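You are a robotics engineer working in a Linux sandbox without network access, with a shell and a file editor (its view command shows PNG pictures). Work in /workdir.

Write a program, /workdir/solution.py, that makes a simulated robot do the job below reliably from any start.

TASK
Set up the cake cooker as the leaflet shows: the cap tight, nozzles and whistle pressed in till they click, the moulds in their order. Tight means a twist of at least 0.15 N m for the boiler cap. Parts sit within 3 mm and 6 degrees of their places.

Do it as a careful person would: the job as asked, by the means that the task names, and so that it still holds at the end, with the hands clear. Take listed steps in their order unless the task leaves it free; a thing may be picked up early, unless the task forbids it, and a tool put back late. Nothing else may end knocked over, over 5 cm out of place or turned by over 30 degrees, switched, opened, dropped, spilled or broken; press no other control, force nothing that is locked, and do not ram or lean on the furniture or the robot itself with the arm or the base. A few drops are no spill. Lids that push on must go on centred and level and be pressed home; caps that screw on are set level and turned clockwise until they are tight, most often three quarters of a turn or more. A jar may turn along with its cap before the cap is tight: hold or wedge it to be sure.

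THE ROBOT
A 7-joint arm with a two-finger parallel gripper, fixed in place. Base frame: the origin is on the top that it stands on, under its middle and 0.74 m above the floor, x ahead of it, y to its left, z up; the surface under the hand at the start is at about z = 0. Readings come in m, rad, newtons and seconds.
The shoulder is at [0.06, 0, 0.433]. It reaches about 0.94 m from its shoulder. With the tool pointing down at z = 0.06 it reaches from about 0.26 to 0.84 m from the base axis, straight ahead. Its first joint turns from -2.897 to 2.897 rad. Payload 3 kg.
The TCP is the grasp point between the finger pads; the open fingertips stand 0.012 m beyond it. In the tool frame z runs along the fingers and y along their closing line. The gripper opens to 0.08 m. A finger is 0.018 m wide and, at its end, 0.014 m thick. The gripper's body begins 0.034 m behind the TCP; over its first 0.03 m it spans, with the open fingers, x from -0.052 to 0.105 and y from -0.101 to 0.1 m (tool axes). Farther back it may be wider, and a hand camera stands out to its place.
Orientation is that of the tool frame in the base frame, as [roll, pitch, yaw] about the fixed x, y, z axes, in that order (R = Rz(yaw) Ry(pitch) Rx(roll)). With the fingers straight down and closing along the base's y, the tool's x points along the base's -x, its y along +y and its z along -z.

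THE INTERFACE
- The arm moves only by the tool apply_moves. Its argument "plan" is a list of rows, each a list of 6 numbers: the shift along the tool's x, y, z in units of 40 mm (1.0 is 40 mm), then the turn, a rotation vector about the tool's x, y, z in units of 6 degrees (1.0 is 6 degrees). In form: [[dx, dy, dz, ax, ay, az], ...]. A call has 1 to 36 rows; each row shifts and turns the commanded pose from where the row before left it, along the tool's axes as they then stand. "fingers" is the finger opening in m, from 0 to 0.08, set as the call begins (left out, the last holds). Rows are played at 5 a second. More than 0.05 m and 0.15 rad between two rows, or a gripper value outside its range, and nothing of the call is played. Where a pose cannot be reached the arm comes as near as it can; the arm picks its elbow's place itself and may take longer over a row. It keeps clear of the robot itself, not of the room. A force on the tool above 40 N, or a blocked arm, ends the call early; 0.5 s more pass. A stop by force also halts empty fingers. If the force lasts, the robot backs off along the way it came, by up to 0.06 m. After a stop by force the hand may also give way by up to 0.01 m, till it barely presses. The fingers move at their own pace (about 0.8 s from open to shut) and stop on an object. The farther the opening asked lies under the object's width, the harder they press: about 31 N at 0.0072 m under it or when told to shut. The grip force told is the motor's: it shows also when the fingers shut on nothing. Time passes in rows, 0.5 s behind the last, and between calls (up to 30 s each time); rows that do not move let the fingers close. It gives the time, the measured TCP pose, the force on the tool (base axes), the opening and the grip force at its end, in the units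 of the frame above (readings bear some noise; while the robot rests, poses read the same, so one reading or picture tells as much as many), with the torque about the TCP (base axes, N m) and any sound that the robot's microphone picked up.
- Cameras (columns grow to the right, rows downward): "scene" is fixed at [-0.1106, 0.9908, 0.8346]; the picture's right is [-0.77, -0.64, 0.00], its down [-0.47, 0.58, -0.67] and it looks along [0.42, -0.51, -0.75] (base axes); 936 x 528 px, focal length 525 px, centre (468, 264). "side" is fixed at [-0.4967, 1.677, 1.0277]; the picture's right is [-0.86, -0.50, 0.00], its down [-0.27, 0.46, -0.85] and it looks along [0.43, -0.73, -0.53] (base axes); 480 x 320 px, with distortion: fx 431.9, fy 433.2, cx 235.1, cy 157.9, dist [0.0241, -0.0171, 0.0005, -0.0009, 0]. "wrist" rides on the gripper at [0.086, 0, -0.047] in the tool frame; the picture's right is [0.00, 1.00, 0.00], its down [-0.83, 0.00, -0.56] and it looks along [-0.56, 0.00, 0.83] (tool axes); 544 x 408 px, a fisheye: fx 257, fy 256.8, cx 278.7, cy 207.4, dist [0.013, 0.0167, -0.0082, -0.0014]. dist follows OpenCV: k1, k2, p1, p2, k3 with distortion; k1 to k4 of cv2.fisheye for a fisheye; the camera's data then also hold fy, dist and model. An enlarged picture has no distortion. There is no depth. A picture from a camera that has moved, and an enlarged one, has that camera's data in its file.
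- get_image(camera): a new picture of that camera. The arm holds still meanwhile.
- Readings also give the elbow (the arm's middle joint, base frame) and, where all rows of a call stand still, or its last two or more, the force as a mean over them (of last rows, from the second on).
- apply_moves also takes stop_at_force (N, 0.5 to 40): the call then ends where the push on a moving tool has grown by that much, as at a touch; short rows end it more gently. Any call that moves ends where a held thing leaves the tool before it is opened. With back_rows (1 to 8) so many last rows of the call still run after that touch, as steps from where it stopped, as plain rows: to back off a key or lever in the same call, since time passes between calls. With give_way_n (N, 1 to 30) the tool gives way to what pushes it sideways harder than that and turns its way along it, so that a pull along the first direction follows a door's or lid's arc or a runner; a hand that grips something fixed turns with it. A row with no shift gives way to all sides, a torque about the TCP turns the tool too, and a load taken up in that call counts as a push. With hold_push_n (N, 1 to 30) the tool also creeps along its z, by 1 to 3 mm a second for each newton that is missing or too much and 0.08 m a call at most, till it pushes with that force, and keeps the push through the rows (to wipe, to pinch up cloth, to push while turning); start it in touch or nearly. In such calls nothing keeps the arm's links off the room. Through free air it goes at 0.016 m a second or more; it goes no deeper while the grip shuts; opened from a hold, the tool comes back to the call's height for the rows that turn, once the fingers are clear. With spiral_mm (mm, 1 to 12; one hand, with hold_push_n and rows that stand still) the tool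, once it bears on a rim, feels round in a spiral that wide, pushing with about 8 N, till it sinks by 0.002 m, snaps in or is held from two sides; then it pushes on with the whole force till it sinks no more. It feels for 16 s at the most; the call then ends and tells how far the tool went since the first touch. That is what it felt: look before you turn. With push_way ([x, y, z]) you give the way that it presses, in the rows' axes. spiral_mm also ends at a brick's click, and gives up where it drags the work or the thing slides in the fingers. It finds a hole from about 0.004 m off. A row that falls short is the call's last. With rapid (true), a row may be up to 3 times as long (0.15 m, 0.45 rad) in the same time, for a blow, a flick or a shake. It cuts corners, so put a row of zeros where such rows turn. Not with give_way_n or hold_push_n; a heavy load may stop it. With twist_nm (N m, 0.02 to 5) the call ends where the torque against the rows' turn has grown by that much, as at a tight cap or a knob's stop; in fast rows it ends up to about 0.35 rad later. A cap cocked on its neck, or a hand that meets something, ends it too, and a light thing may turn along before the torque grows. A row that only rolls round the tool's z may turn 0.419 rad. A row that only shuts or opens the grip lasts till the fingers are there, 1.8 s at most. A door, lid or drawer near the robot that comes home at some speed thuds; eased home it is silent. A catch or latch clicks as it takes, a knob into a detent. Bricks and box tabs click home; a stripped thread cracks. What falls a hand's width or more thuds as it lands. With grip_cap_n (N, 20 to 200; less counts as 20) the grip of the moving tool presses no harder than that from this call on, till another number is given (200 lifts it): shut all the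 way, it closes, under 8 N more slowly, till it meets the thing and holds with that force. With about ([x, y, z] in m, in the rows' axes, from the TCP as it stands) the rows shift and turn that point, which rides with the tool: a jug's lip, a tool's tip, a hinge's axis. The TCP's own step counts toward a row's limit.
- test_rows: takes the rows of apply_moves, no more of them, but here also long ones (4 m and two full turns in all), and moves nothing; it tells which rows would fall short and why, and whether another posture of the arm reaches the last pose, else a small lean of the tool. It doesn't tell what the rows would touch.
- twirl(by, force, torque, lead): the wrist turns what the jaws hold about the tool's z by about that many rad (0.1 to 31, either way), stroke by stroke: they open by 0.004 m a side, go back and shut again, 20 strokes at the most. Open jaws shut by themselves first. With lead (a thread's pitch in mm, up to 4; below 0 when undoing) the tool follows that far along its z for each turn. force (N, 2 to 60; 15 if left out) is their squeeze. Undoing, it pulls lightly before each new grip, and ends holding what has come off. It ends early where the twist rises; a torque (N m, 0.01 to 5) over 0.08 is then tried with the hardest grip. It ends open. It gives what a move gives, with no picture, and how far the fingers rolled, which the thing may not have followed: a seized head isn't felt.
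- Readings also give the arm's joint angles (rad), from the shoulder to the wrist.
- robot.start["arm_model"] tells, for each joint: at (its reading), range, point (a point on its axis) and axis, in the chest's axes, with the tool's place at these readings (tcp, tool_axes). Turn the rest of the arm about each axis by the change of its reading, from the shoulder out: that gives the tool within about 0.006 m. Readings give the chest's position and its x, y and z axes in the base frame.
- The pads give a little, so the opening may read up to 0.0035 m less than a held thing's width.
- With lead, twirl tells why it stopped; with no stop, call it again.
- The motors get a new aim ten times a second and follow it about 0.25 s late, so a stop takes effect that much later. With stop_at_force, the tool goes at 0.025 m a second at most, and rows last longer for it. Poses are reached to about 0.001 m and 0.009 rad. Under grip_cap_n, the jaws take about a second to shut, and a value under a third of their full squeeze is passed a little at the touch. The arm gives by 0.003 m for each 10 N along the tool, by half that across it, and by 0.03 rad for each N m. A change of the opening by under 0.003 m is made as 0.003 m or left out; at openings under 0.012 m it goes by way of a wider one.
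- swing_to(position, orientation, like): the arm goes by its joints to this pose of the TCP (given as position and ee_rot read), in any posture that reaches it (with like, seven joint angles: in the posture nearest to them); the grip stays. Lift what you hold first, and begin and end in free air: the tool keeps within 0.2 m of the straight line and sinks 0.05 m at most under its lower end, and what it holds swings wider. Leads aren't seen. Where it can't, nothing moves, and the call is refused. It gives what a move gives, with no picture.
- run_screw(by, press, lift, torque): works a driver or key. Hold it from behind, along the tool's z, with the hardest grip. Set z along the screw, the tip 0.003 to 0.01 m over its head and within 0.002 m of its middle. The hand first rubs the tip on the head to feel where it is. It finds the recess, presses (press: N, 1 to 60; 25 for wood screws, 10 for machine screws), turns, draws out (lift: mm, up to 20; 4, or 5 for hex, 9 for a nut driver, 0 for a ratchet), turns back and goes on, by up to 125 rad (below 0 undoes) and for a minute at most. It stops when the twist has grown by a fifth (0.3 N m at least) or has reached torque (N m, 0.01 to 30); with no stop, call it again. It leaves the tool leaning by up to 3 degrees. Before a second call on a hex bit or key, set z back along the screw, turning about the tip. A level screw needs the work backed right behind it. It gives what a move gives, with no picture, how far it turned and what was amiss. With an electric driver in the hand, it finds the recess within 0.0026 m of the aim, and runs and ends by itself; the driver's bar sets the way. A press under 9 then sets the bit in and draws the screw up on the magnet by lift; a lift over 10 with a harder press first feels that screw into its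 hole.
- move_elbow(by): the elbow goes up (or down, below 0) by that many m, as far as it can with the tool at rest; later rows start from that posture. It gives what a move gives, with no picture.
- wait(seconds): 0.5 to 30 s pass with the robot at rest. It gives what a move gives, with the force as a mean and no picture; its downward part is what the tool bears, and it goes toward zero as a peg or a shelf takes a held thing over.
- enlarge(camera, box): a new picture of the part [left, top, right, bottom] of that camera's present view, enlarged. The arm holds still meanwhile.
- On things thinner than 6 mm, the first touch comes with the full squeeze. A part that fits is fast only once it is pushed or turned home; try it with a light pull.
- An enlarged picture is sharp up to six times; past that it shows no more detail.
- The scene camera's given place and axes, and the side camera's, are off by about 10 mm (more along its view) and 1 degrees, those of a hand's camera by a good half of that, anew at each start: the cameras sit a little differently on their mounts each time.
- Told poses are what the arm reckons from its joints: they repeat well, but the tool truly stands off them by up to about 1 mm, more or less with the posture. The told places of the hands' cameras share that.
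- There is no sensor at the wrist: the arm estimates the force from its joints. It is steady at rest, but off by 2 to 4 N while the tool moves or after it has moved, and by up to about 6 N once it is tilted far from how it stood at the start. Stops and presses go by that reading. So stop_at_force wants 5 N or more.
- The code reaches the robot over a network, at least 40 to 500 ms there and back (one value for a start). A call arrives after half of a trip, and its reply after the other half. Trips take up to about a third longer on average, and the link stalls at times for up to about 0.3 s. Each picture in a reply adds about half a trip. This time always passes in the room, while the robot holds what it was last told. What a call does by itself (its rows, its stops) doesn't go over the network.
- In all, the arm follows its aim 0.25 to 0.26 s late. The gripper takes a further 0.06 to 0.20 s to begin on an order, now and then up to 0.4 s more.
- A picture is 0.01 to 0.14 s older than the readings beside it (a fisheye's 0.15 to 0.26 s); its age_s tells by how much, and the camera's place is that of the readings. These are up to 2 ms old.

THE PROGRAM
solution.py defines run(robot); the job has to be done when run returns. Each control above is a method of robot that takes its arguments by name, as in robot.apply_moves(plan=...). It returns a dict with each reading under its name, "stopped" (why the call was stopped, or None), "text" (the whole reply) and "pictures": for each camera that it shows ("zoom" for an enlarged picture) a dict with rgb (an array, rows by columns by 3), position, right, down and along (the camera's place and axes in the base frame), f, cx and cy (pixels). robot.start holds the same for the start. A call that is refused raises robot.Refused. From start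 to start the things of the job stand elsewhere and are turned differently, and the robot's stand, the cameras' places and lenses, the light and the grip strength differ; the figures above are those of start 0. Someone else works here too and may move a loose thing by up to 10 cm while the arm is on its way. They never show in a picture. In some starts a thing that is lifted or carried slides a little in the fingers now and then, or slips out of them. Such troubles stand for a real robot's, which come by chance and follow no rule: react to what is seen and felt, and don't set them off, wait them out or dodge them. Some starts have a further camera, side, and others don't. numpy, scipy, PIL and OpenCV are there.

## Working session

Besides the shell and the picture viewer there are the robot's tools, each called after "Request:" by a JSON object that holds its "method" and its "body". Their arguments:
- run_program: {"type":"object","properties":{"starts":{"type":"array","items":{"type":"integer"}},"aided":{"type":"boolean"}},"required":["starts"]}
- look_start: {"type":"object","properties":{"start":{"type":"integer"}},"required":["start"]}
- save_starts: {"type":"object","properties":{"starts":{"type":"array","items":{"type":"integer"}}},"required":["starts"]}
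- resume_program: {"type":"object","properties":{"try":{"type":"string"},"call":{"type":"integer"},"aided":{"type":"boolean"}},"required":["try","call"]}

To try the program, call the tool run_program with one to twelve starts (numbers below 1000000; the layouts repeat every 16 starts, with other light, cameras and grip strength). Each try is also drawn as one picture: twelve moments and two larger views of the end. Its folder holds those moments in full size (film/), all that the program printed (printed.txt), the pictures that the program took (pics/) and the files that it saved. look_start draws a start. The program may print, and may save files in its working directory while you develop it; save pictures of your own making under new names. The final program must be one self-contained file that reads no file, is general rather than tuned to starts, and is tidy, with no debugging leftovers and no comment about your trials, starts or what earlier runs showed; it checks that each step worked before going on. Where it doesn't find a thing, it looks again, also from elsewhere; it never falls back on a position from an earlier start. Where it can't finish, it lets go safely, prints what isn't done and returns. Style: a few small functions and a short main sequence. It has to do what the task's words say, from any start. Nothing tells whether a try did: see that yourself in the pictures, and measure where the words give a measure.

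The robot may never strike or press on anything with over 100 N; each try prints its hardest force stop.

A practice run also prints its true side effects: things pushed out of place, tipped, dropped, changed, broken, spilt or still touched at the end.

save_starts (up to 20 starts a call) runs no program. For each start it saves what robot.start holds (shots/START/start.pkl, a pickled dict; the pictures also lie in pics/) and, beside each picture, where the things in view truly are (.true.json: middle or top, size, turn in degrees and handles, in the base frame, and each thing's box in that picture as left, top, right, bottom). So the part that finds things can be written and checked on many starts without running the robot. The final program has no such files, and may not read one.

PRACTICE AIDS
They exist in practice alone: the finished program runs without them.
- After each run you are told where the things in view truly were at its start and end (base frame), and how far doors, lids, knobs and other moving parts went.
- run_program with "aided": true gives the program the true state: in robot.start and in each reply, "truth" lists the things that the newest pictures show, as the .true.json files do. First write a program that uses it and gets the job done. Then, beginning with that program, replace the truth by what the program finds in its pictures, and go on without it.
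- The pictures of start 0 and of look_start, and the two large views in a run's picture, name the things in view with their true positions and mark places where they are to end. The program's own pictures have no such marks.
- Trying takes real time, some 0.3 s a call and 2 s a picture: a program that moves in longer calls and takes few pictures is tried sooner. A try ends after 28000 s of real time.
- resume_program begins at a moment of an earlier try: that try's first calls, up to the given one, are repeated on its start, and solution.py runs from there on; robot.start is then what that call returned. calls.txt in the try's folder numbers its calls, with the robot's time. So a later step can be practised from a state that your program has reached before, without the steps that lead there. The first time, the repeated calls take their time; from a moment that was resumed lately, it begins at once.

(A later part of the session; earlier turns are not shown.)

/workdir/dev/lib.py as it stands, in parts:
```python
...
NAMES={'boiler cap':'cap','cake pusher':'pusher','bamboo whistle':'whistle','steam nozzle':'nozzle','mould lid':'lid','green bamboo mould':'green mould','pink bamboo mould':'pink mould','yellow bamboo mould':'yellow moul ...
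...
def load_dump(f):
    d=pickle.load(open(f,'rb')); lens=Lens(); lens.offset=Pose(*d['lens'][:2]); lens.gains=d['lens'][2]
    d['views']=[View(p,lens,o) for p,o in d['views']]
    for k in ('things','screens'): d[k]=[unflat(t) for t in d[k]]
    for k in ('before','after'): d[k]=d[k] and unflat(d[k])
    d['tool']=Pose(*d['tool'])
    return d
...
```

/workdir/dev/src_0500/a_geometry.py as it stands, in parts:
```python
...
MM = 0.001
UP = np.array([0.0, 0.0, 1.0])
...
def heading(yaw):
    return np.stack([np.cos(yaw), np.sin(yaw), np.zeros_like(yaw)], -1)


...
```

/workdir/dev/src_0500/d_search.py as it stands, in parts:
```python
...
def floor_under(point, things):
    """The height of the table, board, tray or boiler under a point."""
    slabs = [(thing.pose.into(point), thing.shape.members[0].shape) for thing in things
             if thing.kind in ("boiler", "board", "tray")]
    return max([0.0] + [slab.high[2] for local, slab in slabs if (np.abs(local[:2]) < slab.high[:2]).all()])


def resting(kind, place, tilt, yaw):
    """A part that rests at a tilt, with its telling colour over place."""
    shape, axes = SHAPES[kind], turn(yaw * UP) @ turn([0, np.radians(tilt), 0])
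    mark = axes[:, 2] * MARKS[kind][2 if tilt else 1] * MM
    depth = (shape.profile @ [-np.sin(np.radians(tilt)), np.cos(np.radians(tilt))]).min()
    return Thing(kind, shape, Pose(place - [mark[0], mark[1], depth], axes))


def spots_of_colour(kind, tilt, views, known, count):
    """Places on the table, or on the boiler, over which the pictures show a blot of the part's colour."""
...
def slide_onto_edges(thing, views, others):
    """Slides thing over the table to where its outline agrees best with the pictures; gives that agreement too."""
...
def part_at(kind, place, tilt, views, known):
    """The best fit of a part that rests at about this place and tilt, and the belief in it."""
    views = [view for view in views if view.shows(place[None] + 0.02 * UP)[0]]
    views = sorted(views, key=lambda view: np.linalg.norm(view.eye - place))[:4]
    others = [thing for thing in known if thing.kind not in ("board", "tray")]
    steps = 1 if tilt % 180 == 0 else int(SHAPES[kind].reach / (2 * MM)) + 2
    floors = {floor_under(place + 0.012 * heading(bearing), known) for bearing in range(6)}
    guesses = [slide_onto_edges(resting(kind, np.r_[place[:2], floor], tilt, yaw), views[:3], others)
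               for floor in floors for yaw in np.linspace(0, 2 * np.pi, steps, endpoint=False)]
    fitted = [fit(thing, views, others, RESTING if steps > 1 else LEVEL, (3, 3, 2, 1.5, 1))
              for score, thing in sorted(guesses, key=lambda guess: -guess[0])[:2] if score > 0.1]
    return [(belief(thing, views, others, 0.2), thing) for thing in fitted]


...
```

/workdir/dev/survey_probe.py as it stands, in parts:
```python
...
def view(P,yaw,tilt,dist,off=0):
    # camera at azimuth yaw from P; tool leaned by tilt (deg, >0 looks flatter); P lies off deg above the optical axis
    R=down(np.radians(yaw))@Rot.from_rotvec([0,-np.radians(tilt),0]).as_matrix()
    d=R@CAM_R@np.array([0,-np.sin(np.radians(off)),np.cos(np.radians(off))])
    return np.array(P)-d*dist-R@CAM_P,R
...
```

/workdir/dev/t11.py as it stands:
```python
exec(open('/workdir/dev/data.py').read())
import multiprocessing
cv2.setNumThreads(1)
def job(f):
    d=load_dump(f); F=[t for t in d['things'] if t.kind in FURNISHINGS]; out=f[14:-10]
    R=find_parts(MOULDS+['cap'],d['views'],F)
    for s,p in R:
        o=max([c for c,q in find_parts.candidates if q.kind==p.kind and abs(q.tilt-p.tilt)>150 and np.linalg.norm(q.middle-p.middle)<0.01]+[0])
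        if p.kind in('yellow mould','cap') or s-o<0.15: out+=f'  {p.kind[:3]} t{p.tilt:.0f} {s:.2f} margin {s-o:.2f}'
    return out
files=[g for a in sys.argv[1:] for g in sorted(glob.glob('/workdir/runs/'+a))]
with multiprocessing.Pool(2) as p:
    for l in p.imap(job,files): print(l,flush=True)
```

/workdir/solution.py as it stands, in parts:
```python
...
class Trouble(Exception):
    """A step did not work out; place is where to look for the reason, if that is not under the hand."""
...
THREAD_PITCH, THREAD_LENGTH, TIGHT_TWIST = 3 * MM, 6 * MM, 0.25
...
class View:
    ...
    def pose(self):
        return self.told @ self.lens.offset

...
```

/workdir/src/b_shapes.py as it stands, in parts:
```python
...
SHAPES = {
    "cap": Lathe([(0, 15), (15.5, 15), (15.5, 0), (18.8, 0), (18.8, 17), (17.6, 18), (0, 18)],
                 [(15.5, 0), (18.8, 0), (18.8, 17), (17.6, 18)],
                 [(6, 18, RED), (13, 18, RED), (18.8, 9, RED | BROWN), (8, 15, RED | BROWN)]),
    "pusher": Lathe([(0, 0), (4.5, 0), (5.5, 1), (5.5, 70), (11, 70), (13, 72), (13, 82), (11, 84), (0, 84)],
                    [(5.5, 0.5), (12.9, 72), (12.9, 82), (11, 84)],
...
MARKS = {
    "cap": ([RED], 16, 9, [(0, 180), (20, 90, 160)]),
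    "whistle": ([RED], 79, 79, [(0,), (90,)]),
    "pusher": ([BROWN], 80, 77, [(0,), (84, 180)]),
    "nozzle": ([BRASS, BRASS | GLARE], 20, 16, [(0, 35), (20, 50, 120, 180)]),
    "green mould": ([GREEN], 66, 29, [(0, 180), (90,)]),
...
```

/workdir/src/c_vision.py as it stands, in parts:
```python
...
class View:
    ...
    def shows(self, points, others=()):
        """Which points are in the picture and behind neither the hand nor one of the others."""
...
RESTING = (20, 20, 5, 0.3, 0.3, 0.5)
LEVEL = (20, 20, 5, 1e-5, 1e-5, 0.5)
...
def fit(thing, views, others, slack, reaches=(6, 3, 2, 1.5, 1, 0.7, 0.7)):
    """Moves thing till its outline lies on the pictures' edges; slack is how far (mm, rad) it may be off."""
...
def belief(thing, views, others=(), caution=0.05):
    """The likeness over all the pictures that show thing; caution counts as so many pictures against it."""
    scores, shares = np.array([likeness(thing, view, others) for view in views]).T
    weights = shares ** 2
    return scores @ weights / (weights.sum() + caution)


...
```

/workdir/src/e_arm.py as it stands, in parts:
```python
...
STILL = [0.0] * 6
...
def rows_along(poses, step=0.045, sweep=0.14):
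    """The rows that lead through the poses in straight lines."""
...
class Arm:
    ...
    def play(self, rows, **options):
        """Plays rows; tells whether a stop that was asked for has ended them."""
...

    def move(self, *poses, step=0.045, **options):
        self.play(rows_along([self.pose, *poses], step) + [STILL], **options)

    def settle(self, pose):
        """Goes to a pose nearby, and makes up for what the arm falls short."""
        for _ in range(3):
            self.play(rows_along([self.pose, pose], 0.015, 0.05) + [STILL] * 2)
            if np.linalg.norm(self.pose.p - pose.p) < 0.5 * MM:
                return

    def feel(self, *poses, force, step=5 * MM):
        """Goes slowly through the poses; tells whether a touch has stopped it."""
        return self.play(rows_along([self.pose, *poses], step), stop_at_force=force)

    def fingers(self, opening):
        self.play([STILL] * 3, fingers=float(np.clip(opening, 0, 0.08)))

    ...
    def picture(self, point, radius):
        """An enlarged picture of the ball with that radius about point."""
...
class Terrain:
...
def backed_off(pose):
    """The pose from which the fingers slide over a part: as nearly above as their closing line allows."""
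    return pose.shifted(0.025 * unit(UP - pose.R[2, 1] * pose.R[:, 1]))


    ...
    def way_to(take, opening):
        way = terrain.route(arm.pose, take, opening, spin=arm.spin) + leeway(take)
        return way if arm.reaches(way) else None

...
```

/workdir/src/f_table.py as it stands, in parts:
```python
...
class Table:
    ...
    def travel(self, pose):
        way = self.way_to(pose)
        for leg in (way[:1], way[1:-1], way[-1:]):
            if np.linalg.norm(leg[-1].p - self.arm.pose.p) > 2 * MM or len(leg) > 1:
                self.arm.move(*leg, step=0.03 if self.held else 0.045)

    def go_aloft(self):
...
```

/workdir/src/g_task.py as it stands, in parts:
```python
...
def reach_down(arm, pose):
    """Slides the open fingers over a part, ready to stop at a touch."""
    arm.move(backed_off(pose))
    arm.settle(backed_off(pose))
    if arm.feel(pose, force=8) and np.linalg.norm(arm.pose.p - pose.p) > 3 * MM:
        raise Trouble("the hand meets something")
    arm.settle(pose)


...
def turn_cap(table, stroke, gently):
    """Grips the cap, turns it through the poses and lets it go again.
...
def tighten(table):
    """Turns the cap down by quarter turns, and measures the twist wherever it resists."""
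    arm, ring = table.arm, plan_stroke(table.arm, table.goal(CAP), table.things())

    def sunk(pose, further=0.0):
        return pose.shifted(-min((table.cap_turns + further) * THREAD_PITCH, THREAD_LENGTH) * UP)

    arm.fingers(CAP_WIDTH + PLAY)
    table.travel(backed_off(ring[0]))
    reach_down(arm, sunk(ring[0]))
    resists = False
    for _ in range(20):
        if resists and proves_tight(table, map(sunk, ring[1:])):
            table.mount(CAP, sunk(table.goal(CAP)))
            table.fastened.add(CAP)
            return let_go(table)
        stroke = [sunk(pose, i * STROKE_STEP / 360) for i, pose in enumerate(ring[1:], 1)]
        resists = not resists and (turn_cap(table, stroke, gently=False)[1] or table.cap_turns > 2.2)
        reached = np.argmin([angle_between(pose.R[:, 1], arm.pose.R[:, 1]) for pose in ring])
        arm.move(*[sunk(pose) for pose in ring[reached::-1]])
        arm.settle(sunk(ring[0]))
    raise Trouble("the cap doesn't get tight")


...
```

View /workdir/dev/m.png

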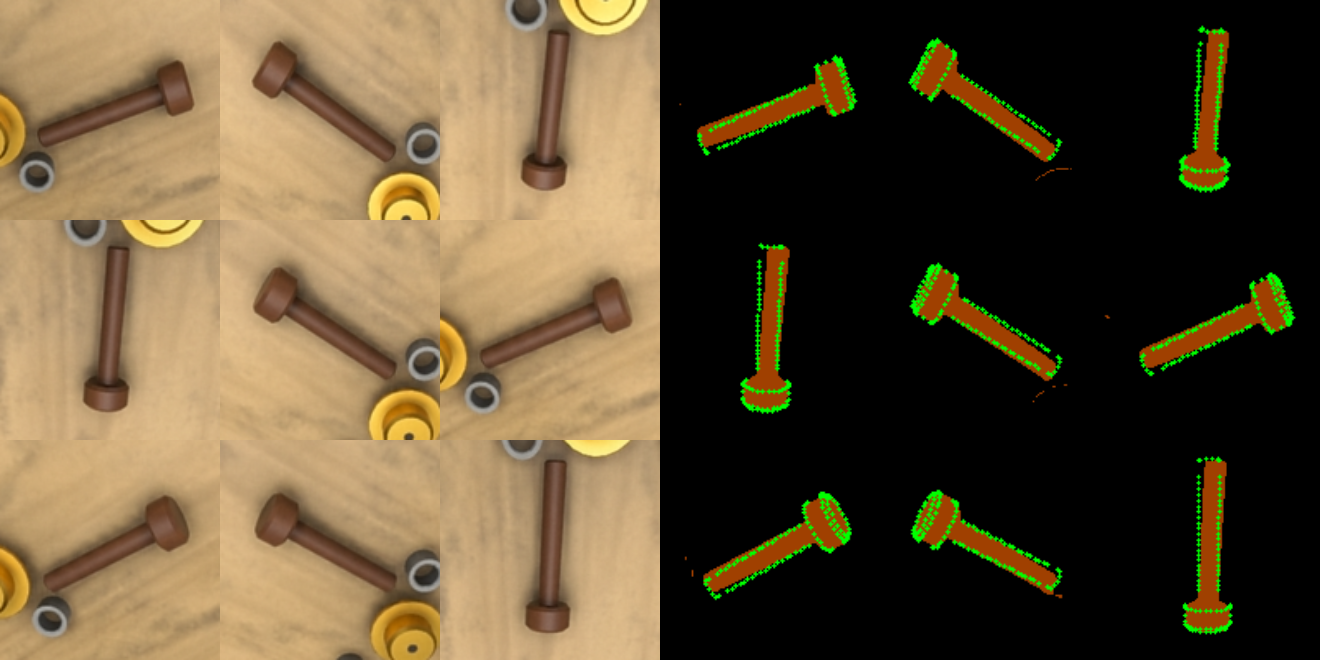

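```bash
cd /workdir && cat dev/t5.py; echo ------; cat dev/t11.py; echo -----; cat dev/data.py; ls runs | wc -l; du -sh runs
```

```text
exec(open('/workdir/dev/data.py').read())
cv2.setNumThreads(1)
W=[s.kind for s in STEPS]
def match(p,T):
    t=min([t for t in T if t.kind==p.kind],key=lambda t:np.linalg.norm(t.middle-p.middle))
    return np.linalg.norm(t.middle-p.middle)<0.007 and abs(p.tilt-t.true_tilt)<9,t
def job(f):
    d=load_dump(f); T=layout_truth(start_of(f)); F=[t for t in d['things'] if t.kind in FURNISHINGS]; t0=time.time()
    R=find_parts(W,d['views'],F); P=[p for _,p in R]; [setattr(p,'score',s) for s,p in R]; good=[p for p in P if match(p,T)[0]]
    line=f'{f[14:-10]} {time.time()-t0:.0f}s ok={len(good)} '
    line+=' '.join(f'{p.kind[:3]}{p.score:.2f}' for p in sorted(good,key=lambda p:p.score)[:3])
    line+=' |'+''.join(f' BAD {p.kind[:3]} {p.score:.2f} t{p.tilt:.0f}/{match(p,T)[1].true_tilt} d{np.linalg.norm(match(p,T)[1].middle-p.middle)/MM:.0f}' for p in P if p not in good)
    if 'd001' in f: line+=''.join(f' MISS {t.kind[:3]} t{t.true_tilt} {t.middle.round(2)}' for t in T if t.kind in SHAPES and not any(match(p,T)[1] is t for p in good))
    rej=[(s,q) for s,q in sorted(find_parts.candidates,key=lambda c:-c[0]) if not match(q,T)[0]][:2]
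    return line+' | false '+' '.join(f'{q.kind[:3]}{s:.2f} t{q.tilt:.0f} d{np.linalg.norm(match(q,T)[1].middle-q.middle)/MM:.0f}' for s,q in rej)
files=[g for a in sys.argv[1:] for g in sorted(glob.glob('/workdir/runs/'+a))]
with multiprocessing.Pool(2) as p:
    for l in p.imap(job,files): print(l,flush=True)
------
exec(open('/workdir/dev/data.py').read())
cv2.setNumThreads(1)
def job(f):
    d=load_dump(f); F=[t for t in d['things'] if t.kind in FURNISHINGS]; out=f[14:-10]
    R=find_parts(MOULDS+['cap'],d['views'],F)
    for s,p in R:
        o=max([c for c,q in find_parts.candidates if q.kind==p.kind and abs(q.tilt-p.tilt)>150 and np.linalg.norm(q.middle-p.middle)<0.01]+[0])
        if p.kind in('yellow mould','cap') or s-o<0.15: out+=f'  {p.kind[:3]} t{p.tilt:.0f} {s:.2f} margin {s-o:.2f}'
    return out
files=[g for a in sys.argv[1:] for g in sorted(glob.glob('/workdir/runs/'+a))]
with multiprocessing.Pool(2) as p:
    for l in p.imap(job,files): print(l,flush=True)
-----
exec(open('/workdir/dev/lib.py').read())
def layout_truth(s):
    return true_things([json.load(open(g))['things'] for g in glob.glob(f'/workdir/shots/{s%16}/pics/*.true.json')])
def pics_views(folder,lens):
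    out=[]
    for g in sorted(glob.glob(folder+'/pics/*_zoom.json')):
        j=json.load(open(g)); j={k:np.array(v) if isinstance(v,list) else v for k,v in j.items()}
        j['rgb']=cv2.imread(g[:-5]+'.png')[:,:,::-1].copy(); out.append(View(j,lens,0.08))
    return out
FOLDERS=sorted(glob.glob('/workdir/runs/014_*')+glob.glob('/workdir/runs/015_*'))
def start_of(f): return int(f.split('start')[1].split('/')[0])
113
12G	runs
```

```bash
cd /workdir && export OMP_NUM_THREADS=1; df -h /workdir | tail -1; cat > dev/t12.py <<'EOF'
exec(open('/workdir/dev/data.py').read())
import multiprocessing
cv2.setNumThreads(1)
def part_at2(kind, place, tilt, views, known, reaches, pitch):
    views = [view for view in views if view.shows(place[None] + 0.02 * UP)[0]]
    views = sorted(views, key=lambda view: np.linalg.norm(view.eye - place))[:4]
    others = [thing for thing in known if thing.kind not in ("board", "tray")]
    steps = 1 if tilt % 180 == 0 else int(SHAPES[kind].reach / (pitch * MM)) + 2
    floors = {floor_under(place + 0.012 * heading(bearing), known) for bearing in range(6)}
    guesses = [slide_onto_edges(resting(kind, np.r_[place[:2], floor], tilt, yaw), views[:3], others)
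               for floor in floors for yaw in np.linspace(0, 2 * np.pi, steps, endpoint=False)]
    fitted = [fit(thing, views, others, RESTING if steps > 1 else LEVEL, reaches)
              for score, thing in sorted(guesses, key=lambda guess: -guess[0])[:2] if score > 0.1]
    return [(belief(thing, views, others, 0.2), thing) for thing in fitted]
VAR=[((3,3,2,1.5,1),2),((6,3,2,1.5,1),2),((3,3,2,1.5,1),1),((8,4,3,2,1.5,1),2)]
def job(f):
    try: d=load_dump(f)
    except Exception as e: return []
    tr={t['name']+str(np.round(t['centre'],2)):t for v in d['views'] for t in v.picture.get('truth',[]) if t['name'] in NAMES and NAMES[t['name']] in SHAPES and 10<t.get('tilt',0)<170}
    out=[]
    for t in tr.values():
        kind=NAMES[t['name']]; c=np.array(t['centre'])
        if not any(v.shows(c[None])[0] for v in d['views']): continue
        if len(d['views'])>4 and kind=='nozzle': continue
        known=[q for q in d['things'] if not(q.kind==kind and np.linalg.norm(q.middle-c)<0.05)]
        tilt=min([a for s in MARKS[kind][3] for a in s],key=lambda a:abs(a-t['tilt']))
        places=[p for p in spots_of_colour(kind,tilt,d['views'],known,5) if np.linalg.norm((p-c)[:2])<0.05]
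        if not places: continue
        line=f"{f[14:-10]} {kind} t{t['tilt']} v{len(d['views'])}:"; sc=[]
        for reaches,pitch in VAR:
            t0=time.time()
            R=[r for p in places for r in part_at2(kind,p,tilt,d['views'],known,reaches,pitch)]
            s,q=max(R,key=lambda r:r[0]) if R else (0,None)
            line+=f"  {s:.2f} d{np.linalg.norm(q.middle-c)/MM if q else -1:.0f} {time.time()-t0:.1f}s |"; sc.append(s)
        out.append((line,kind,sc))
    return out
files=[g for a in sys.argv[1:] for g in sorted(glob.glob('/workdir/runs/'+a))]
S=collections.defaultdict(list)
with multiprocessing.Pool(2) as p:
    for ls in p.imap(job,files):
        for l,k,sc in ls:
            S[k].append(sc)
            if np.ptp(sc)>0.06: print(l,flush=True)
for k,v in S.items(): print(k,len(v),np.mean(v,0).round(3),np.mean(np.array(v)>0.42,0).round(2))
EOF
ls runs/02[4-7]*/d*stock* | wc -l; timeout 560 python3 dev/t12.py '02[4-7]*/d*stock*'
```

```text
/dev/vda        252G   14G   68G  17% /
183
025_start204/d039 nozzle t121 v3:  0.47 d1 0.5s |  0.50 d1 0.3s |  0.60 d2 0.4s |  0.62 d2 0.4s |
025_start204/d040 nozzle t121 v3:  0.56 d2 0.4s |  0.70 d4 0.3s |  0.60 d2 0.4s |  0.69 d3 0.4s |
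025_start204/d070 lid t127 v3:  0.20 d16 0.5s |  0.25 d16 0.3s |  0.21 d15 0.6s |  0.29 d13 0.5s |
025_start206/d003 cap t48 v3:  0.53 d4 0.4s |  0.51 d4 0.3s |  0.53 d4 0.3s |  0.58 d3 0.4s |
025_start206/d005 cap t48 v6:  0.55 d3 0.5s |  0.51 d3 0.3s |  0.53 d2 0.4s |  0.59 d2 0.3s |
025_start206/d008 cap t48 v3:  0.42 d6 0.2s |  0.37 d6 0.2s |  0.35 d6 0.2s |  0.47 d10 0.2s |
025_start206/d014 cap t48 v3:  0.50 d3 0.3s |  0.43 d4 0.2s |  0.50 d3 0.3s |  0.43 d5 0.3s |
025_start206/d081 lid t127 v3:  0.22 d46 0.5s |  0.18 d47 0.4s |  0.11 d44 0.5s |  0.22 d47 0.5s |
025_start208/d015 whistle t90 v3:  0.57 d1 0.6s |  0.77 d2 0.4s |  0.74 d1 0.7s |  0.79 d2 0.5s |
026_start215/d001 pusher t84 v15:  0.65 d4 0.6s |  0.66 d2 0.3s |  0.65 d4 0.5s |  0.52 d2 0.3s |
026_start217/d001 pusher t84 v15:  0.54 d3 0.4s |  0.71 d1 0.3s |  0.54 d3 0.4s |  0.69 d1 0.4s |
026_start217/d037 nozzle t35 v3:  0.59 d2 0.4s |  0.52 d2 0.3s |  0.55 d2 0.4s |  0.55 d2 0.4s |
027_start231/d015 pusher t84 v3:  0.41 d2 1.2s |  0.77 d1 1.0s |  0.76 d1 1.5s |  0.77 d1 1.3s |
027_start231/d016 pusher t84 v3:  0.44 d2 0.8s |  0.77 d1 0.7s |  0.76 d1 1.0s |  0.77 d1 0.8s |
027_start231/d017 pusher t84 v6:  0.44 d5 0.5s |  0.54 d1 0.4s |  0.48 d1 0.7s |  0.52 d1 0.5s |
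027_start231/d019 pusher t84 v3:  0.46 d2 0.9s |  0.79 d1 0.7s |  0.80 d1 1.0s |  0.79 d1 0.8s |
nozzle 39 [0.607 0.613 0.611 0.617] [0.9 0.9 0.9 0.9]
pink mould 7 [0.805 0.807 0.809 0.804] [1. 1. 1. 1.]
lid 16 [0.696 0.698 0.688 0.704] [0.81 0.81 0.81 0.81]
cap 8 [0.491 0.456 0.477 0.486] [1.   0.62 0.88 0.88]
green mould 2 [0.807 0.811 0.816 0.815] [1. 1. 1. 1.]
whistle 2 [0.653 0.755 0.735 0.777] [1. 1. 1. 1.]
pusher 12 [0.574 0.678 0.66  0.666] [0.92 1.   1.   1.  ]
```

```bash
cd /workdir && export OMP_NUM_THREADS=1; cp -r src dev/src_0650; python3 - <<'EOF'
import re
def sub(path,a,b):
    s=open(path).read(); assert s.count(a)==1,(path,a,s.count(a)); open(path,'w').write(s.replace(a,b))
sub('src/d_search.py','''    steps = 1 if tilt % 180 == 0 else int(SHAPES[kind].reach / (2 * MM)) + 2
''','''    size = SHAPES[kind].reach / MM
    steps, slack, reach = (1, LEVEL, 3) if tilt % 180 == 0 else (int(size / 2) + 2, RESTING, size / 7)
''')
sub('src/d_search.py','''fit(thing, views, others, RESTING if steps > 1 else LEVEL, (3, 3, 2, 1.5, 1))''','''fit(thing, views, others, slack, (reach, 3, 2, 1.5, 1))''')
EOF
cat dev/lib.py | head -30; timeout 570 python3 dev/t5.py '027_*/d001*' '026_*/d001*' > /tmp/new.txt; cat /tmp/new.txt
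```

```text
import glob, pickle, json, sys, time, os
sys.path.insert(0,'/workdir/dev')
exec(''.join(open(f).read() for f in sorted(glob.glob('/workdir/src/*.py'))))
from mont import mont
NAMES={'boiler cap':'cap','cake pusher':'pusher','bamboo whistle':'whistle','steam nozzle':'nozzle','mould lid':'lid','green bamboo mould':'green mould','pink bamboo mould':'pink mould','yellow bamboo mould':'yellow mould'}
RIGS={'cake boiler':('boiler',BOILER),'nozzle board':('board',BOARD),'mould tray':('tray',TRAY),'cake cooker leaflet':('leaflet',LEAFLET)}
def true_things(lists):
    seen={}
    for l in lists:
        for t in l or []: seen[(t['name'],tuple(np.round(t['centre'],2)))]=t
    out=[]
    for t in seen.values():
        c=np.array(t['centre']); Rz=turn(UP*np.radians(t['yaw']))
        if t['name'] in RIGS:
            k,sh=RIGS[t['name']]; p=c*[1,1,0]
            if k=='leaflet': p=p-Rz[:,1]*0.0965
            th=Thing(k,sh,Pose(p,Rz))
        elif t['name'] in NAMES:
            k=NAMES[t['name']]; th=Thing(k,SHAPES[k],Pose(c-SHAPES[k].middle,np.eye(3)))
        else: continue
        th.true_tilt=t['tilt']; out.append(th)
    return out
def draw(view,things,scale=1.0,others=True,col=(255,0,0)):
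    im=cv2.resize(view.picture['rgb'][:,:,::-1],None,fx=scale,fy=scale,interpolation=cv2.INTER_CUBIC)
    for t in things:
        p,_=t.outline(view.eye); p=p[view.shows(p,[o for o in things if o is not t] if others else ())]
        for u in (view.project(p)+0.5)*scale-0.5: cv2.circle(im,(int(u[0]*16),int(u[1]*16)),12,col,-1,cv2.LINE_AA,4)
    return im
def load_survey(f):
    D=pickle.load(open(f,'rb')); lens=Lens(); views=[View(v['zoom'],lens,0.08) for v in D['views']]; lens.balance(views)
027_start224/d001 9s ok=12 lid0.81 lid0.82 pus0.83 | | false cap0.54 t180 d1 yel0.53 t180 d1
027_start227/d001 8s ok=12 pin0.78 pus0.80 lid0.80 | | false yel0.64 t180 d1 gre0.52 t180 d0
027_start229/d001 9s ok=12 noz0.70 pin0.77 noz0.78 | | false yel0.66 t180 d0 cap0.60 t180 d1
027_start230/d001 9s ok=12 noz0.71 pus0.75 lid0.81 | | false yel0.67 t180 d0 pin0.50 t180 d1
027_start231/d001 11s ok=12 pus0.62 noz0.66 pin0.76 | | false yel0.67 t180 d1 cap0.58 t180 d0
027_start234/d001 8s ok=12 noz0.68 whi0.78 lid0.81 | | false cap0.53 t180 d1 gre0.50 t180 d1
027_start235/d001 9s ok=12 noz0.66 noz0.72 whi0.74 | | false yel0.58 t180 d2 gre0.52 t180 d2
027_start238/d001 8s ok=12 noz0.71 pus0.76 whi0.80 | | false yel0.67 t180 d1 cap0.58 t180 d2
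026_start209/d001 8s ok=12 noz0.68 noz0.75 whi0.77 | | false yel0.67 t180 d0 cap0.56 t180 d1
026_start210/d001 19s ok=12 noz0.58 cap0.76 noz0.78 | | false yel0.54 t180 d1 cap0.53 t180 d1
026_start212/d001 8s ok=12 noz0.67 noz0.70 pus0.73 | | false yel0.67 t180 d1 cap0.50 t180 d1
026_start215/d001 12s ok=12 pus0.45 noz0.69 whi0.77 | | false yel0.66 t180 d0 cap0.55 t180 d1
026_start216/d001 14s ok=12 noz0.56 noz0.64 noz0.71 | | false gre0.46 t180 d1 cap0.46 t180 d1
026_start217/d001 13s ok=12 pus0.67 whi0.69 lid0.71 | | false yel0.63 t180 d1 noz0.56 t0 d7
026_start220/d001 8s ok=12 noz0.61 pin0.68 noz0.72 | | false yel0.64 t180 d1 cap0.53 t180 d1
026_start221/d001 9s ok=12 noz0.68 cap0.75 noz0.76 | | false yel0.71 t180 d1 gre0.50 t180 d1
```

```bash
cd /workdir && export OMP_NUM_THREADS=1; python3 - <<'EOF'
import re
def sub(path,a,b):
    s=open(path).read(); assert s.count(a)==1,(path,a,s.count(a)); open(path,'w').write(s.replace(a,b))
sub('src/d_search.py','''    size = SHAPES[kind].reach / MM
    steps, slack, reach = (1, LEVEL, 3) if tilt % 180 == 0 else (int(size / 2) + 2, RESTING, size / 7)
''','''    steps, slack, reaches = (int(SHAPES[kind].reach / (2 * MM)) + 2, RESTING, (3, 6)) if tilt % 180 else (1, LEVEL, (3,))
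''')
sub('src/d_search.py','''fit(thing, views, others, slack, (reach, 3, 2, 1.5, 1))
''','''fit(thing, views, others, slack, (reach, 3, 2, 1.5, 1)) for reach in reaches
''')
sub('src/d_search.py','''    steps, slack, reaches = (int(SHAPES[kind].reach / (2 * MM)) + 2, RESTING, (3, 6)) if tilt % 180 else (1, LEVEL, (3,))
''','''    steps = int(SHAPES[kind].reach / (2 * MM)) + 2 if tilt % 180 else 1
    slack, reaches = (RESTING, (3, 6)) if tilt % 180 else (LEVEL, (3,))
''')
EOF
timeout 570 python3 dev/t5.py '027_*/d001*' '026_*/d001*' > /tmp/new.txt; cat /tmp/new.txt; grep -n -i -B12 -A6 "force" runs/027_start234/log.txt | grep -n -i "TROUBLE\|stop\|force" | head -20; grep TROUBLE runs/027_start234/log.txt
```

```text
027_start224/d001 10s ok=12 lid0.81 lid0.82 pus0.83 | | false cap0.54 t180 d1 yel0.53 t180 d1
027_start227/d001 10s ok=12 pin0.78 pus0.80 lid0.80 | | false yel0.64 t180 d1 gre0.52 t180 d0
027_start229/d001 10s ok=12 noz0.70 pin0.77 noz0.78 | | false yel0.66 t180 d0 cap0.60 t180 d1
027_start230/d001 10s ok=12 noz0.71 pus0.75 lid0.81 | | false yel0.67 t180 d0 pin0.50 t180 d1
027_start231/d001 13s ok=12 pus0.62 noz0.68 pin0.76 | | false yel0.67 t180 d1 cap0.58 t180 d0
027_start234/d001 9s ok=12 noz0.68 whi0.78 lid0.81 | | false cap0.53 t180 d1 gre0.50 t180 d1
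027_start235/d001 9s ok=12 noz0.66 noz0.72 whi0.74 | | false yel0.58 t180 d2 gre0.52 t180 d2
027_start238/d001 9s ok=12 noz0.71 pus0.76 whi0.80 | | false yel0.67 t180 d1 cap0.58 t180 d2
026_start209/d001 9s ok=12 noz0.69 noz0.75 whi0.77 | | false yel0.67 t180 d0 cap0.56 t180 d1
026_start210/d001 23s ok=12 noz0.58 cap0.76 noz0.78 | | false yel0.54 t180 d1 cap0.53 t180 d1
026_start212/d001 9s ok=12 noz0.67 noz0.69 pus0.73 | | false yel0.67 t180 d1 cap0.50 t180 d1
026_start215/d001 13s ok=12 pus0.65 noz0.69 whi0.77 | | false yel0.66 t180 d0 cap0.55 t180 d1
026_start216/d001 15s ok=12 noz0.56 noz0.64 noz0.71 | | false gre0.46 t180 d1 cap0.46 t180 d1
026_start217/d001 16s ok=12 pus0.67 whi0.69 lid0.71 | | false yel0.63 t180 d1 noz0.56 t0 d7
026_start220/d001 10s ok=12 noz0.62 pin0.68 noz0.72 | | false yel0.64 t180 d1 cap0.53 t180 d1
026_start221/d001 9s ok=12 noz0.68 cap0.75 noz0.76 | | false yel0.71 t180 d1 gre0.50 t180 d1
13:43:      . t=111.9 n=2  p=[0.4111, 0.3743, 0.0681] F=[-1.3, -2.0, 0.9] T=[0.06, 0.06, -0.03] w=0.0471 q=[1.4, 0.9, -0.6, 2.0, 0.8, 0.9, -0.0] {'stopped': 'stopped in row 2: the force on the tool passed its limit at 40 N (the '}
14:44:   TROUBLE stopped in row 2: the force on the tool passed its limit at 40 N (the readings are from after the stop); the commanded pose is now the measured one [0.411 0.374 0.068] t 111.9
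34:67:      . t=153.8 n=6 {'stop_at_force': 8} p=[0.4113, 0.3736, 0.026] F=[-0.4, -1.4, 0.1] T=[0.08, 0.03, -0.07] w=0.0471 q=[1.6, 1.0, -0.6, 2.0, 0.5, 0.6, -1.2] 
51:84:      . t=174.0 n=8 {'stop_at_force': 7} p=[0.43, 0.1222, 0.1102] F=[-0.9, -1.8, -0.2] T=[0.18, -0.06, 0.04] w=0.0357 q=[1.3, 0.6, -0.7, 2.6, 0.6, 0.3, -1.5] {'stopped': 'stopped in row 7: the force on the tool changed by as much as was aske'}
64:97:      . t=189.6 n=6 {'stop_at_force': 8} p=[0.4294, 0.1228, 0.1096] F=[-0.6, -1.2, 0.6] T=[0.06, -0.05, 0.01] w=0.0456 q=[1.3, 0.6, -0.7, 2.6, 0.8, 0.4, -1.2] 
84:288:      . t=521.3 n=5 {'stop_at_force': 8} p=[0.3952, 0.5799, 0.0917] F=[-0.7, -1.9, 0.3] T=[0.2, 0.07, -0.1] w=0.0282 q=[1.4, 0.9, -0.3, 1.6, 0.5, 0.7, -1.6] 
102:306:      . t=543.3 n=12 {'stop_at_force': 7} p=[0.4381, 0.2867, 0.1695] F=[-1.7, -0.8, 1.0] T=[0.02, -0.07, 0.15] w=0.0171 q=[1.4, 0.4, -0.6, 2.4, 0.6, 0.4, -1.4] {'stopped': 'stopped in row 11: the force on the tool changed by as much as was ask'}
104:308:      . t=545.7 n=9 {'stop_at_force': 25} p=[0.4386, 0.2866, 0.1682] F=[-2.1, -1.1, 0.4] T=[0.09, 0.09, 0.1] w=0.0171 q=[1.3, 0.4, -0.6, 2.4, 0.6, 0.4, -1.4] {'stopped': 'stopped in row 8: the force on the tool changed by as much as was aske', 'heard': 'snap'}
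118:322:      . t=561.2 n=6 {'stop_at_force': 8} p=[0.4366, 0.5646, 0.0879] F=[-1.6, -2.1, 0.5] T=[0.18, -0.17, 0.03] w=0.0363 q=[1.4, 1.0, -0.4, 1.6, 0.3, 0.7, -1.5] 
137:341:      . t=585.8 n=13 {'stop_at_force': 7} p=[0.4349, 0.2071, 0.1651] F=[-0.1, -1.0, -0.2] T=[0.01, 0.14, 0.07] w=0.0246 q=[1.4, 0.4, -0.8, 2.5, 0.5, 0.6, -0.7] {'stopped': 'stopped in row 13: the force on the tool changed by as much as was ask'}
152:356:      . t=603.2 n=5 {'stop_at_force': 8} p=[0.2487, 0.3837, 0.0408] F=[-1.3, -1.6, -0.4] T=[0.12, 0.08, 0.03] w=0.0378 q=[1.7, 0.7, -0.4, 2.4, 0.0, 0.3, -1.0] 
170:374:      . t=622.9 n=11 {'stop_at_force': 7} p=[0.3602, 0.2801, 0.126] F=[0.7, -1.7, -1.8] T=[0.3, 0.17, -0.13] w=0.0273 q=[1.6, 0.5, -0.7, 2.6, -0.1, 0.3, -1.1] {'stopped': 'stopped in row 6: the force on the tool changed by as much as was aske'}
172:376:      . t=626.2 n=14 {'stop_at_force': 25} p=[0.3604, 0.2797, 0.1186] F=[-0.4, -2.3, -1.0] T=[0.36, 0.14, -0.05] w=0.027 q=[1.6, 0.5, -0.7, 2.6, -0.0, 0.3, -1.1] {'stopped': 'stopped in row 13: the force on the tool changed by as much as was ask', 'heard': 'snap'}
187:391:      . t=642.8 n=6 {'stop_at_force': 8} p=[0.1795, 0.3823, 0.0389] F=[-1.4, -0.8, 0.6] T=[0.02, 0.08, -0.1] w=0.0372 q=[1.7, 0.7, -0.2, 2.4, 0.5, 0.2, -0.7] 
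203:407:      . t=660.8 n=12 {'stop_at_force': 7} p=[0.3571, 0.2051, 0.1262] F=[-0.6, -1.8, 0.9] T=[0.16, 0.06, -0.13] w=0.027 q=[1.4, 0.4, -0.7, 2.7, 0.7, 0.4, -0.6] {'stopped': 'stopped in row 6: the force on the tool changed by as much as was aske'}
205:409:      . t=664.2 n=15 {'stop_at_force': 25} p=[0.3572, 0.205, 0.1166] F=[-0.4, -1.4, -0.8] T=[0.06, 0.09, 0.01] w=0.027 q=[1.4, 0.4, -0.6, 2.7, 0.7, 0.4, -0.6] {'stopped': 'stopped in row 13: the force on the tool changed by as much as was ask', 'heard': 'snap'}
222:426:      . t=684.5 n=6 {'stop_at_force': 8} p=[0.1327, 0.5394, 0.029] F=[-0.5, -1.0, -0.3] T=[0.1, -0.02, -0.03] w=0.0372 q=[1.8, 0.9, -0.3, 2.0, 0.9, 0.6, 0.4] 
240:444:      . t=707.2 n=12 {'stop_at_force': 7} p=[0.3549, 0.1301, 0.1251] F=[-1.7, -1.0, 0.8] T=[0.14, -0.06, 0.04] w=0.027 q=[1.3, 0.4, -0.7, 2.7, 0.9, 0.4, -0.3] {'stopped': 'stopped in row 7: the force on the tool changed by as much as was aske'}
242:446:      . t=710.3 n=14 {'stop_at_force': 25} p=[0.3552, 0.1299, 0.1162] F=[-1.6, -1.3, 2.2] T=[0.23, -0.29, 0.01] w=0.027 q=[1.3, 0.4, -0.7, 2.7, 1.0, 0.4, -0.4] {'stopped': 'stopped in row 11: the force on the tool changed by as much as was ask', 'heard': 'snap'}
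257:461:      . t=727.6 n=5 {'stop_at_force': 8} p=[0.3796, -0.0798, 0.0629] F=[-0.9, -1.4, -0.3] T=[0.08, 0.06, 0.2] w=0.0501 q=[0.6, 0.7, -0.7, 2.5, 1.2, 0.8, -0.4] 
   TROUBLE stopped in row 2: the force on the tool passed its limit at 40 N (the readings are from after the stop); the commanded pose is now the measured one [0.411 0.374 0.068] t 111.9
```

```bash
cd /workdir && export OMP_NUM_THREADS=1; cat dev/moves.py; python3 dev/moves.py '02[2-7]_*' 2>&1 | tail -30; sed -n 30,66p runs/027_start234/log.txt | cut -c1-220
```

```text
import glob,pickle,numpy as np,sys,os
RIG=('cake boiler','nozzle board','mould tray','cake cooker leaflet')
for d in sorted(g for a in sys.argv[1:] for g in glob.glob('/workdir/runs/'+a)):
    seen={}; out=[]; first={}
    for f in sorted(glob.glob(d+'/d0*.pkl')):
        D=pickle.load(open(f,'rb'))
        for i,(p,o) in enumerate(D['views']):
            for t in p.get('truth') or []:
                c=np.array(t['centre'])
                if t['name'] in RIG:
                    if t['name'] in seen and np.linalg.norm(seen[t['name']]-c)>0.004: out.append(f"{t['name']} {os.path.basename(f)[:-4]}/v{i} {(c-seen[t['name']]).round(3)}")
                    seen[t['name']]=c
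                elif 'd001' in f and t['name'] not in ('steam nozzle','mould lid'):
                    if t['name'] in first and np.linalg.norm(first[t['name']]-c)>0.004: out.append(f"FIRST {t['name']} v{i}")
                    first[t['name']]=c
    if out: print(d[-12:],out)
025_start208 ['cake boiler d002_examine/v0 [-0.075 -0.02   0.   ]']
027_start230 ['cake boiler d002_examine/v0 [0.029 0.009 0.   ]']
027_start234 ['cake boiler d002_examine/v0 [ 0.073 -0.007  0.   ]']
   found lid [ 0.2502 -0.1598  0.0232] 0 0.82 False
   found cap [0.4108 0.3739 0.0187] 0 0.81 False
   found pink mould [ 0.3802 -0.1597  0.0388] 0 0.81 False
   found lid [ 2.50e-01 -1.00e-04  2.33e-02] 0 0.81 False
   found whistle [0.3949 0.5799 0.0588] 0 0.78 False
   found nozzle [0.1327 0.5396 0.0148] 0 0.68 False
   STEP cap t 84.7 cpu 30
   plan cap False 0.3 [0.82 0.51 0.03 0.19 0.29 0.59] [0.41 0.33 0.11 0.22 0.27 0.7 ] 0.047 top_holds
      . t=100.5 n=3 {'fingers': 0.0468} p=[0.3352, 0.2322, 0.2617] F=[0.2, -1.2, -1.5] T=[0.07, 0.13, -0.12] w=0.0471 q=[1.3, -0.2, -0.6, 2.8, -0.2, 0.7, -2.8] 
      . t=108.1 n=33  p=[0.4112, 0.3742, 0.1392] F=[0.4, -1.8, -1.3] T=[0.05, 0.02, -0.02] w=0.0471 q=[1.4, 0.7, -0.7, 2.1, 0.7, 1.0, 0.0] 
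      . t=109.5 n=3  p=[0.4105, 0.3737, 0.0919] F=[0.0, -1.0, -0.7] T=[-0.05, 0.14, -0.01] w=0.0471 q=[1.4, 0.8, -0.6, 2.0, 0.8, 0.9, -0.0] 
   dump 2 examine
   examine cap [ 0.68  0.01 -1.39] tilt 0.0 0.0 belief 0.9
      . t=111.9 n=2  p=[0.4111, 0.3743, 0.0681] F=[-1.3, -2.0, 0.9] T=[0.06, 0.06, -0.03] w=0.0471 q=[1.4, 0.9, -0.6, 2.0, 0.8, 0.9, -0.0] {'stopped': 'stopped in row 2: the force on the tool passed its limit at 40 N (th
   TROUBLE stopped in row 2: the force on the tool passed its limit at 40 N (the readings are from after the stop); the commanded pose is now the measured one [0.411 0.374 0.068] t 111.9
      . t=113.1 n=2  p=[0.4111, 0.3744, 0.0683] F=[-1.1, -2.1, 0.6] T=[0.04, 0.09, -0.05] w=0.0471 q=[1.4, 0.9, -0.6, 2.0, 0.9, 0.9, -0.0] 
      . t=114.8 n=3 {'fingers': 0.057100000000000005} p=[0.4112, 0.3744, 0.0683] F=[-0.8, -2.1, -0.6] T=[0.14, 0.16, -0.04] w=0.057 q=[1.4, 0.9, -0.6, 2.0, 0.9, 0.9, -0.0] 
      . t=116.4 n=3  p=[0.4111, 0.3743, 0.1277] F=[-1.2, -1.3, 0.1] T=[0.04, -0.1, -0.12] w=0.057 q=[1.4, 0.7, -0.7, 2.0, 0.8, 1.0, 0.0] 
   look about [0.411 0.374 0.068]
      . t=118.2 n=3 {'fingers': 0.08} p=[0.4112, 0.3743, 0.1275] F=[-1.2, -1.5, 0.0] T=[0.05, -0.09, -0.1] w=0.0801 q=[1.4, 0.7, -0.7, 2.0, 0.8, 1.0, 0.0] 
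      . t=120.2 n=2  p=[0.4112, 0.3747, 0.137] F=[-0.1, -1.7, -0.2] T=[-0.13, -0.1, -0.05] w=0.0801 q=[1.4, 0.7, -0.7, 2.0, 0.7, 1.0, 0.0] 
      . t=122.4 n=7  p=[0.4048, 0.377, 0.2464] F=[-1.0, -0.9, -1.0] T=[-0.04, 0.07, -0.02] w=0.0801 q=[1.9, 0.4, -1.1, 2.3, 0.6, 0.7, 0.8] 
      . t=127.6 n=16  p=[0.4122, 0.3669, 0.2466] F=[-0.8, -1.8, -0.2] T=[0.15, 0.04, 0.03] w=0.0801 q=[1.6, 0.3, -0.7, 2.4, 0.3, 0.6, -1.1] 
      . t=132.7 n=16  p=[0.4167, 0.3784, 0.2467] F=[-1.0, -0.5, 0.2] T=[0.0, 0.05, 0.01] w=0.0801 q=[1.2, 0.2, -0.4, 2.3, 0.2, 0.6, -3.1] 
   boiler [ 0.3899  0.2038 -0.    ] -92.0 0.62
   dump 3 stock
   STEP cap t 132.7 cpu 36
   plan cap False 1.1 [ 0.82  0.51  0.03 -0.3   0.18 -1.03] [ 0.32  0.39  0.11 -0.34  0.09 -1.31] 0.047 top_holds
      . t=139.4 n=3 {'fingers': 0.0468} p=[0.4166, 0.3784, 0.2467] F=[-1.3, -0.5, 0.0] T=[0.0, 0.03, 0.0] w=0.0471 q=[1.2, 0.2, -0.4, 2.3, 0.2, 0.6, -3.1] 
      . t=143.9 n=17  p=[0.411, 0.3746, 0.1388] F=[0.1, -1.9, -0.6] T=[0.13, 0.1, -0.14] w=0.0471 q=[1.7, 0.7, -0.8, 2.2, 0.4, 0.7, -1.2] 
      . t=145.2 n=3  p=[0.4111, 0.3731, 0.0907] F=[0.1, -1.6, -0.2] T=[0.05, 0.13, -0.19] w=0.0471 q=[1.7, 0.8, -0.7, 2.1, 0.5, 0.6, -1.2] 
   dump 4 examine
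   examine cap [-0.55 -0.22  0.2 ] tilt 0.0 0.0 belief 0.88
      . t=147.5 n=2  p=[0.411, 0.3743, 0.0507] F=[-0.5, -1.8, -0.8] T=[0.2, 0.17, -0.11] w=0.0471 q=[1.6, 0.9, -0.6, 2.1, 0.5, 0.6, -1.2] 
      . t=148.9 n=3  p=[0.4115, 0.3734, 0.0507] F=[-0.4, -1.2, -0.6] T=[0.1, 0.04, -0.1] w=0.0471 q=[1.6, 0.9, -0.6, 2.1, 0.5, 0.6, -1.2] 
      . t=150.3 n=3  p=[0.4102, 0.3737, 0.0505] F=[-0.6, -1.0, -1.1] T=[0.03, -0.02, -0.17] w=0.0471 q=[1.6, 0.9, -0.6, 2.1, 0.5, 0.6, -1.2] 
      . t=151.7 n=3  p=[0.4114, 0.3733, 0.0514] F=[-1.2, -1.4, -0.7] T=[0.17, 0.02, -0.14] w=0.0471 q=[1.6, 0.9, -0.6, 2.1, 0.5, 0.6, -1.2] 
```

```bash
cd /workdir && export OMP_NUM_THREADS=1; python3 - <<'EOF'
def sub(path,a,b):
    s=open(path).read(); assert s.count(a)==1,(path,a,s.count(a)); open(path,'w').write(s.replace(a,b))
sub('src/e_arm.py','''    def move(self, *poses, step=0.045, **options):
        self.play(rows_along([self.pose, *poses], step) + [STILL], **options)
''','''    def move(self, *poses, step=0.045, **options):
        return self.play(rows_along([self.pose, *poses], step) + [STILL], **options)
''')
sub('src/e_arm.py','''    def fingers(self, opening):
''','''    def creep(self, pose, force=15):
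        """Goes slowly to a pose, and gives up at a touch on the way."""
        if self.move(pose, step=5 * MM, stop_at_force=force) and np.linalg.norm(self.pose.p - pose.p) > 3 * MM:
            raise Trouble("the hand meets something")

    def fingers(self, opening):
''')
sub('src/f_table.py','''        way = self.way_to(pose)
        for leg in (way[:1], way[1:-1], way[-1:]):
            if np.linalg.norm(leg[-1].p - self.arm.pose.p) > 2 * MM or len(leg) > 1:
                self.arm.move(*leg, step=0.03 if self.held else 0.045)
''','''        """Goes up, across, and carefully down to a pose."""
        way = self.way_to(pose)
        for leg in (way[:1], way[1:-1]):
            if np.linalg.norm(leg[-1].p - self.arm.pose.p) > 2 * MM or len(leg) > 1:
                self.arm.move(*leg, step=0.03 if self.held else 0.045)
        if np.linalg.norm(pose.p - self.arm.pose.p) > 2 * MM:
            self.arm.creep(pose)
''')
sub('src/g_task.py','''    arm.move(backed_off(pose))
    arm.settle(backed_off(pose))
    if arm.feel(pose, force=8) and np.linalg.norm(arm.pose.p - pose.p) > 3 * MM:
        raise Trouble("the hand meets something")
    arm.settle(pose)
''','''    for stop, force in ((backed_off(pose), 15), (pose, 8)):
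        arm.creep(stop, force)
        arm.settle(stop)
''')
sub('src/g_task.py','''    for _ in range(20):
        if resists''','''    for _ in range(30):
        if resists''')
sub('src/g_task.py','''        resists = not resists and (turn_cap(table, stroke, gently=False)[1] or table.cap_turns > 2.2)
''','''        resists = not resists and (turn_cap(table, stroke, gently=False)[1] or table.cap_turns > overdue)
''')
sub('src/g_task.py','''    resists = False
''','''    resists, overdue = False, THREAD_LENGTH / THREAD_PITCH + 0.2
''')
EOF
grep -n "def route" -A18 src/e_arm.py | head -30; sh dev/build.sh; python3 -c "import ast;ast.parse(open('solution.py').read())"; grep -c . solution.py; grep "stroke" runs/027_start234/log.txt | cut -c1-100
```

```text
211:    def route(self, start, end, opening, held=None, spin=MID_SPIN):
212-        """Poses that lead up from start, across over all that stands in the way, and down to end.
213-
214-        A held part (in the tool's frame) is carried low, so that it can't fall far.
215-        """
216-        load = np.vstack([hand_points(round(opening / MM)), *([held.skin(7 * MM)] if held else [])])
217-        a, b = polar(start, spin), polar(end)
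218-        way = np.linspace(a, b, int(np.abs((b - a) / [0.15, 0.07, 1, 0.3, 0.3, 0.5]).max()) + 2)
219-        needs = []
220-        for pose in (from_polar(*values) for values in np.linspace(a, b, 3 * len(way) - 2)):
221-            points = pose.out(load)
222-            room = min(self.headroom(points, 24), self.wrist_room(pose), points[:, 2].min() - (0.02 if held else 0.1))
223-            needs.append(pose.p[2] + 0.02 - room)
224-        needs = [max(needs[max(3 * i - 3, 0):3 * i + 4]) for i in range(len(way))]
225-        way[:, 2] = np.maximum(way[:, 2], [min(max(needs[:i + 1]), max(needs[i:])) for i in range(len(way))])
226-        return [from_polar(*values) for values in way] + [end]
227-
228-
229-# ---------------------------------------------------------------- choosing a grip
1435
   stroke 0.09 [ 0.32  0.39  0.1  -0.12  0.13 -0.73] [0.32 0.39 0.1  0.13 0.12 0.84]
   stroke False False 0.25 0.01 0.1 
   stroke False True 0.28 0.01 0.0 
   stroke True False 0.31 -0.12 0.1 
   stroke True False 0.33 0.04 0.0 
   stroke True False 0.36 0.05 0.0 
   stroke False True 0.44 -0.01 0.0 
   stroke True False 0.47 0.03 0.1 
   stroke True False 0.49 -0.09 0.1 
   stroke True False 0.52 -0.08 0.1 
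   stroke False True 0.61 0.01 0.0 
   stroke True False 0.64 0.03 0.1 
   stroke True False 0.67 -0.01 0.0 
   stroke True False 0.7 0.12 0.0 
   stroke False True 0.88 -0.01 0.0 
   stroke True False 0.91 -0.03 0.1 
   stroke True False 0.94 0.13 0.1 
   stroke True False 0.96 -0.02 0.1 
   stroke True False 0.99 -0.01 0.1 
   stroke True False 1.02 0.0 0.1 
   stroke False True 1.18 -0.03 0.1 
   stroke True False 1.21 -0.02 0.1 
   stroke True False 1.23 0.05 0.1 
   stroke True False 1.26 -0.04 0.0 
   stroke False True 1.36 -0.02 0.0 
   stroke True False 1.38 -0.02 0.1 
   stroke True False 1.41 -0.04 0.1 
   stroke True False 1.44 0.06 0.0 
   stroke False False 1.69 -0.03 0.2 
   stroke False True 1.94 -0.07 0.1 
   stroke True False 1.96 0.21 0.0 
   stroke True False 1.99 0.14 0.1 
   stroke True False 2.02 0.42 0.2 
   stroke True False 2.05 0.51 0.0 
```

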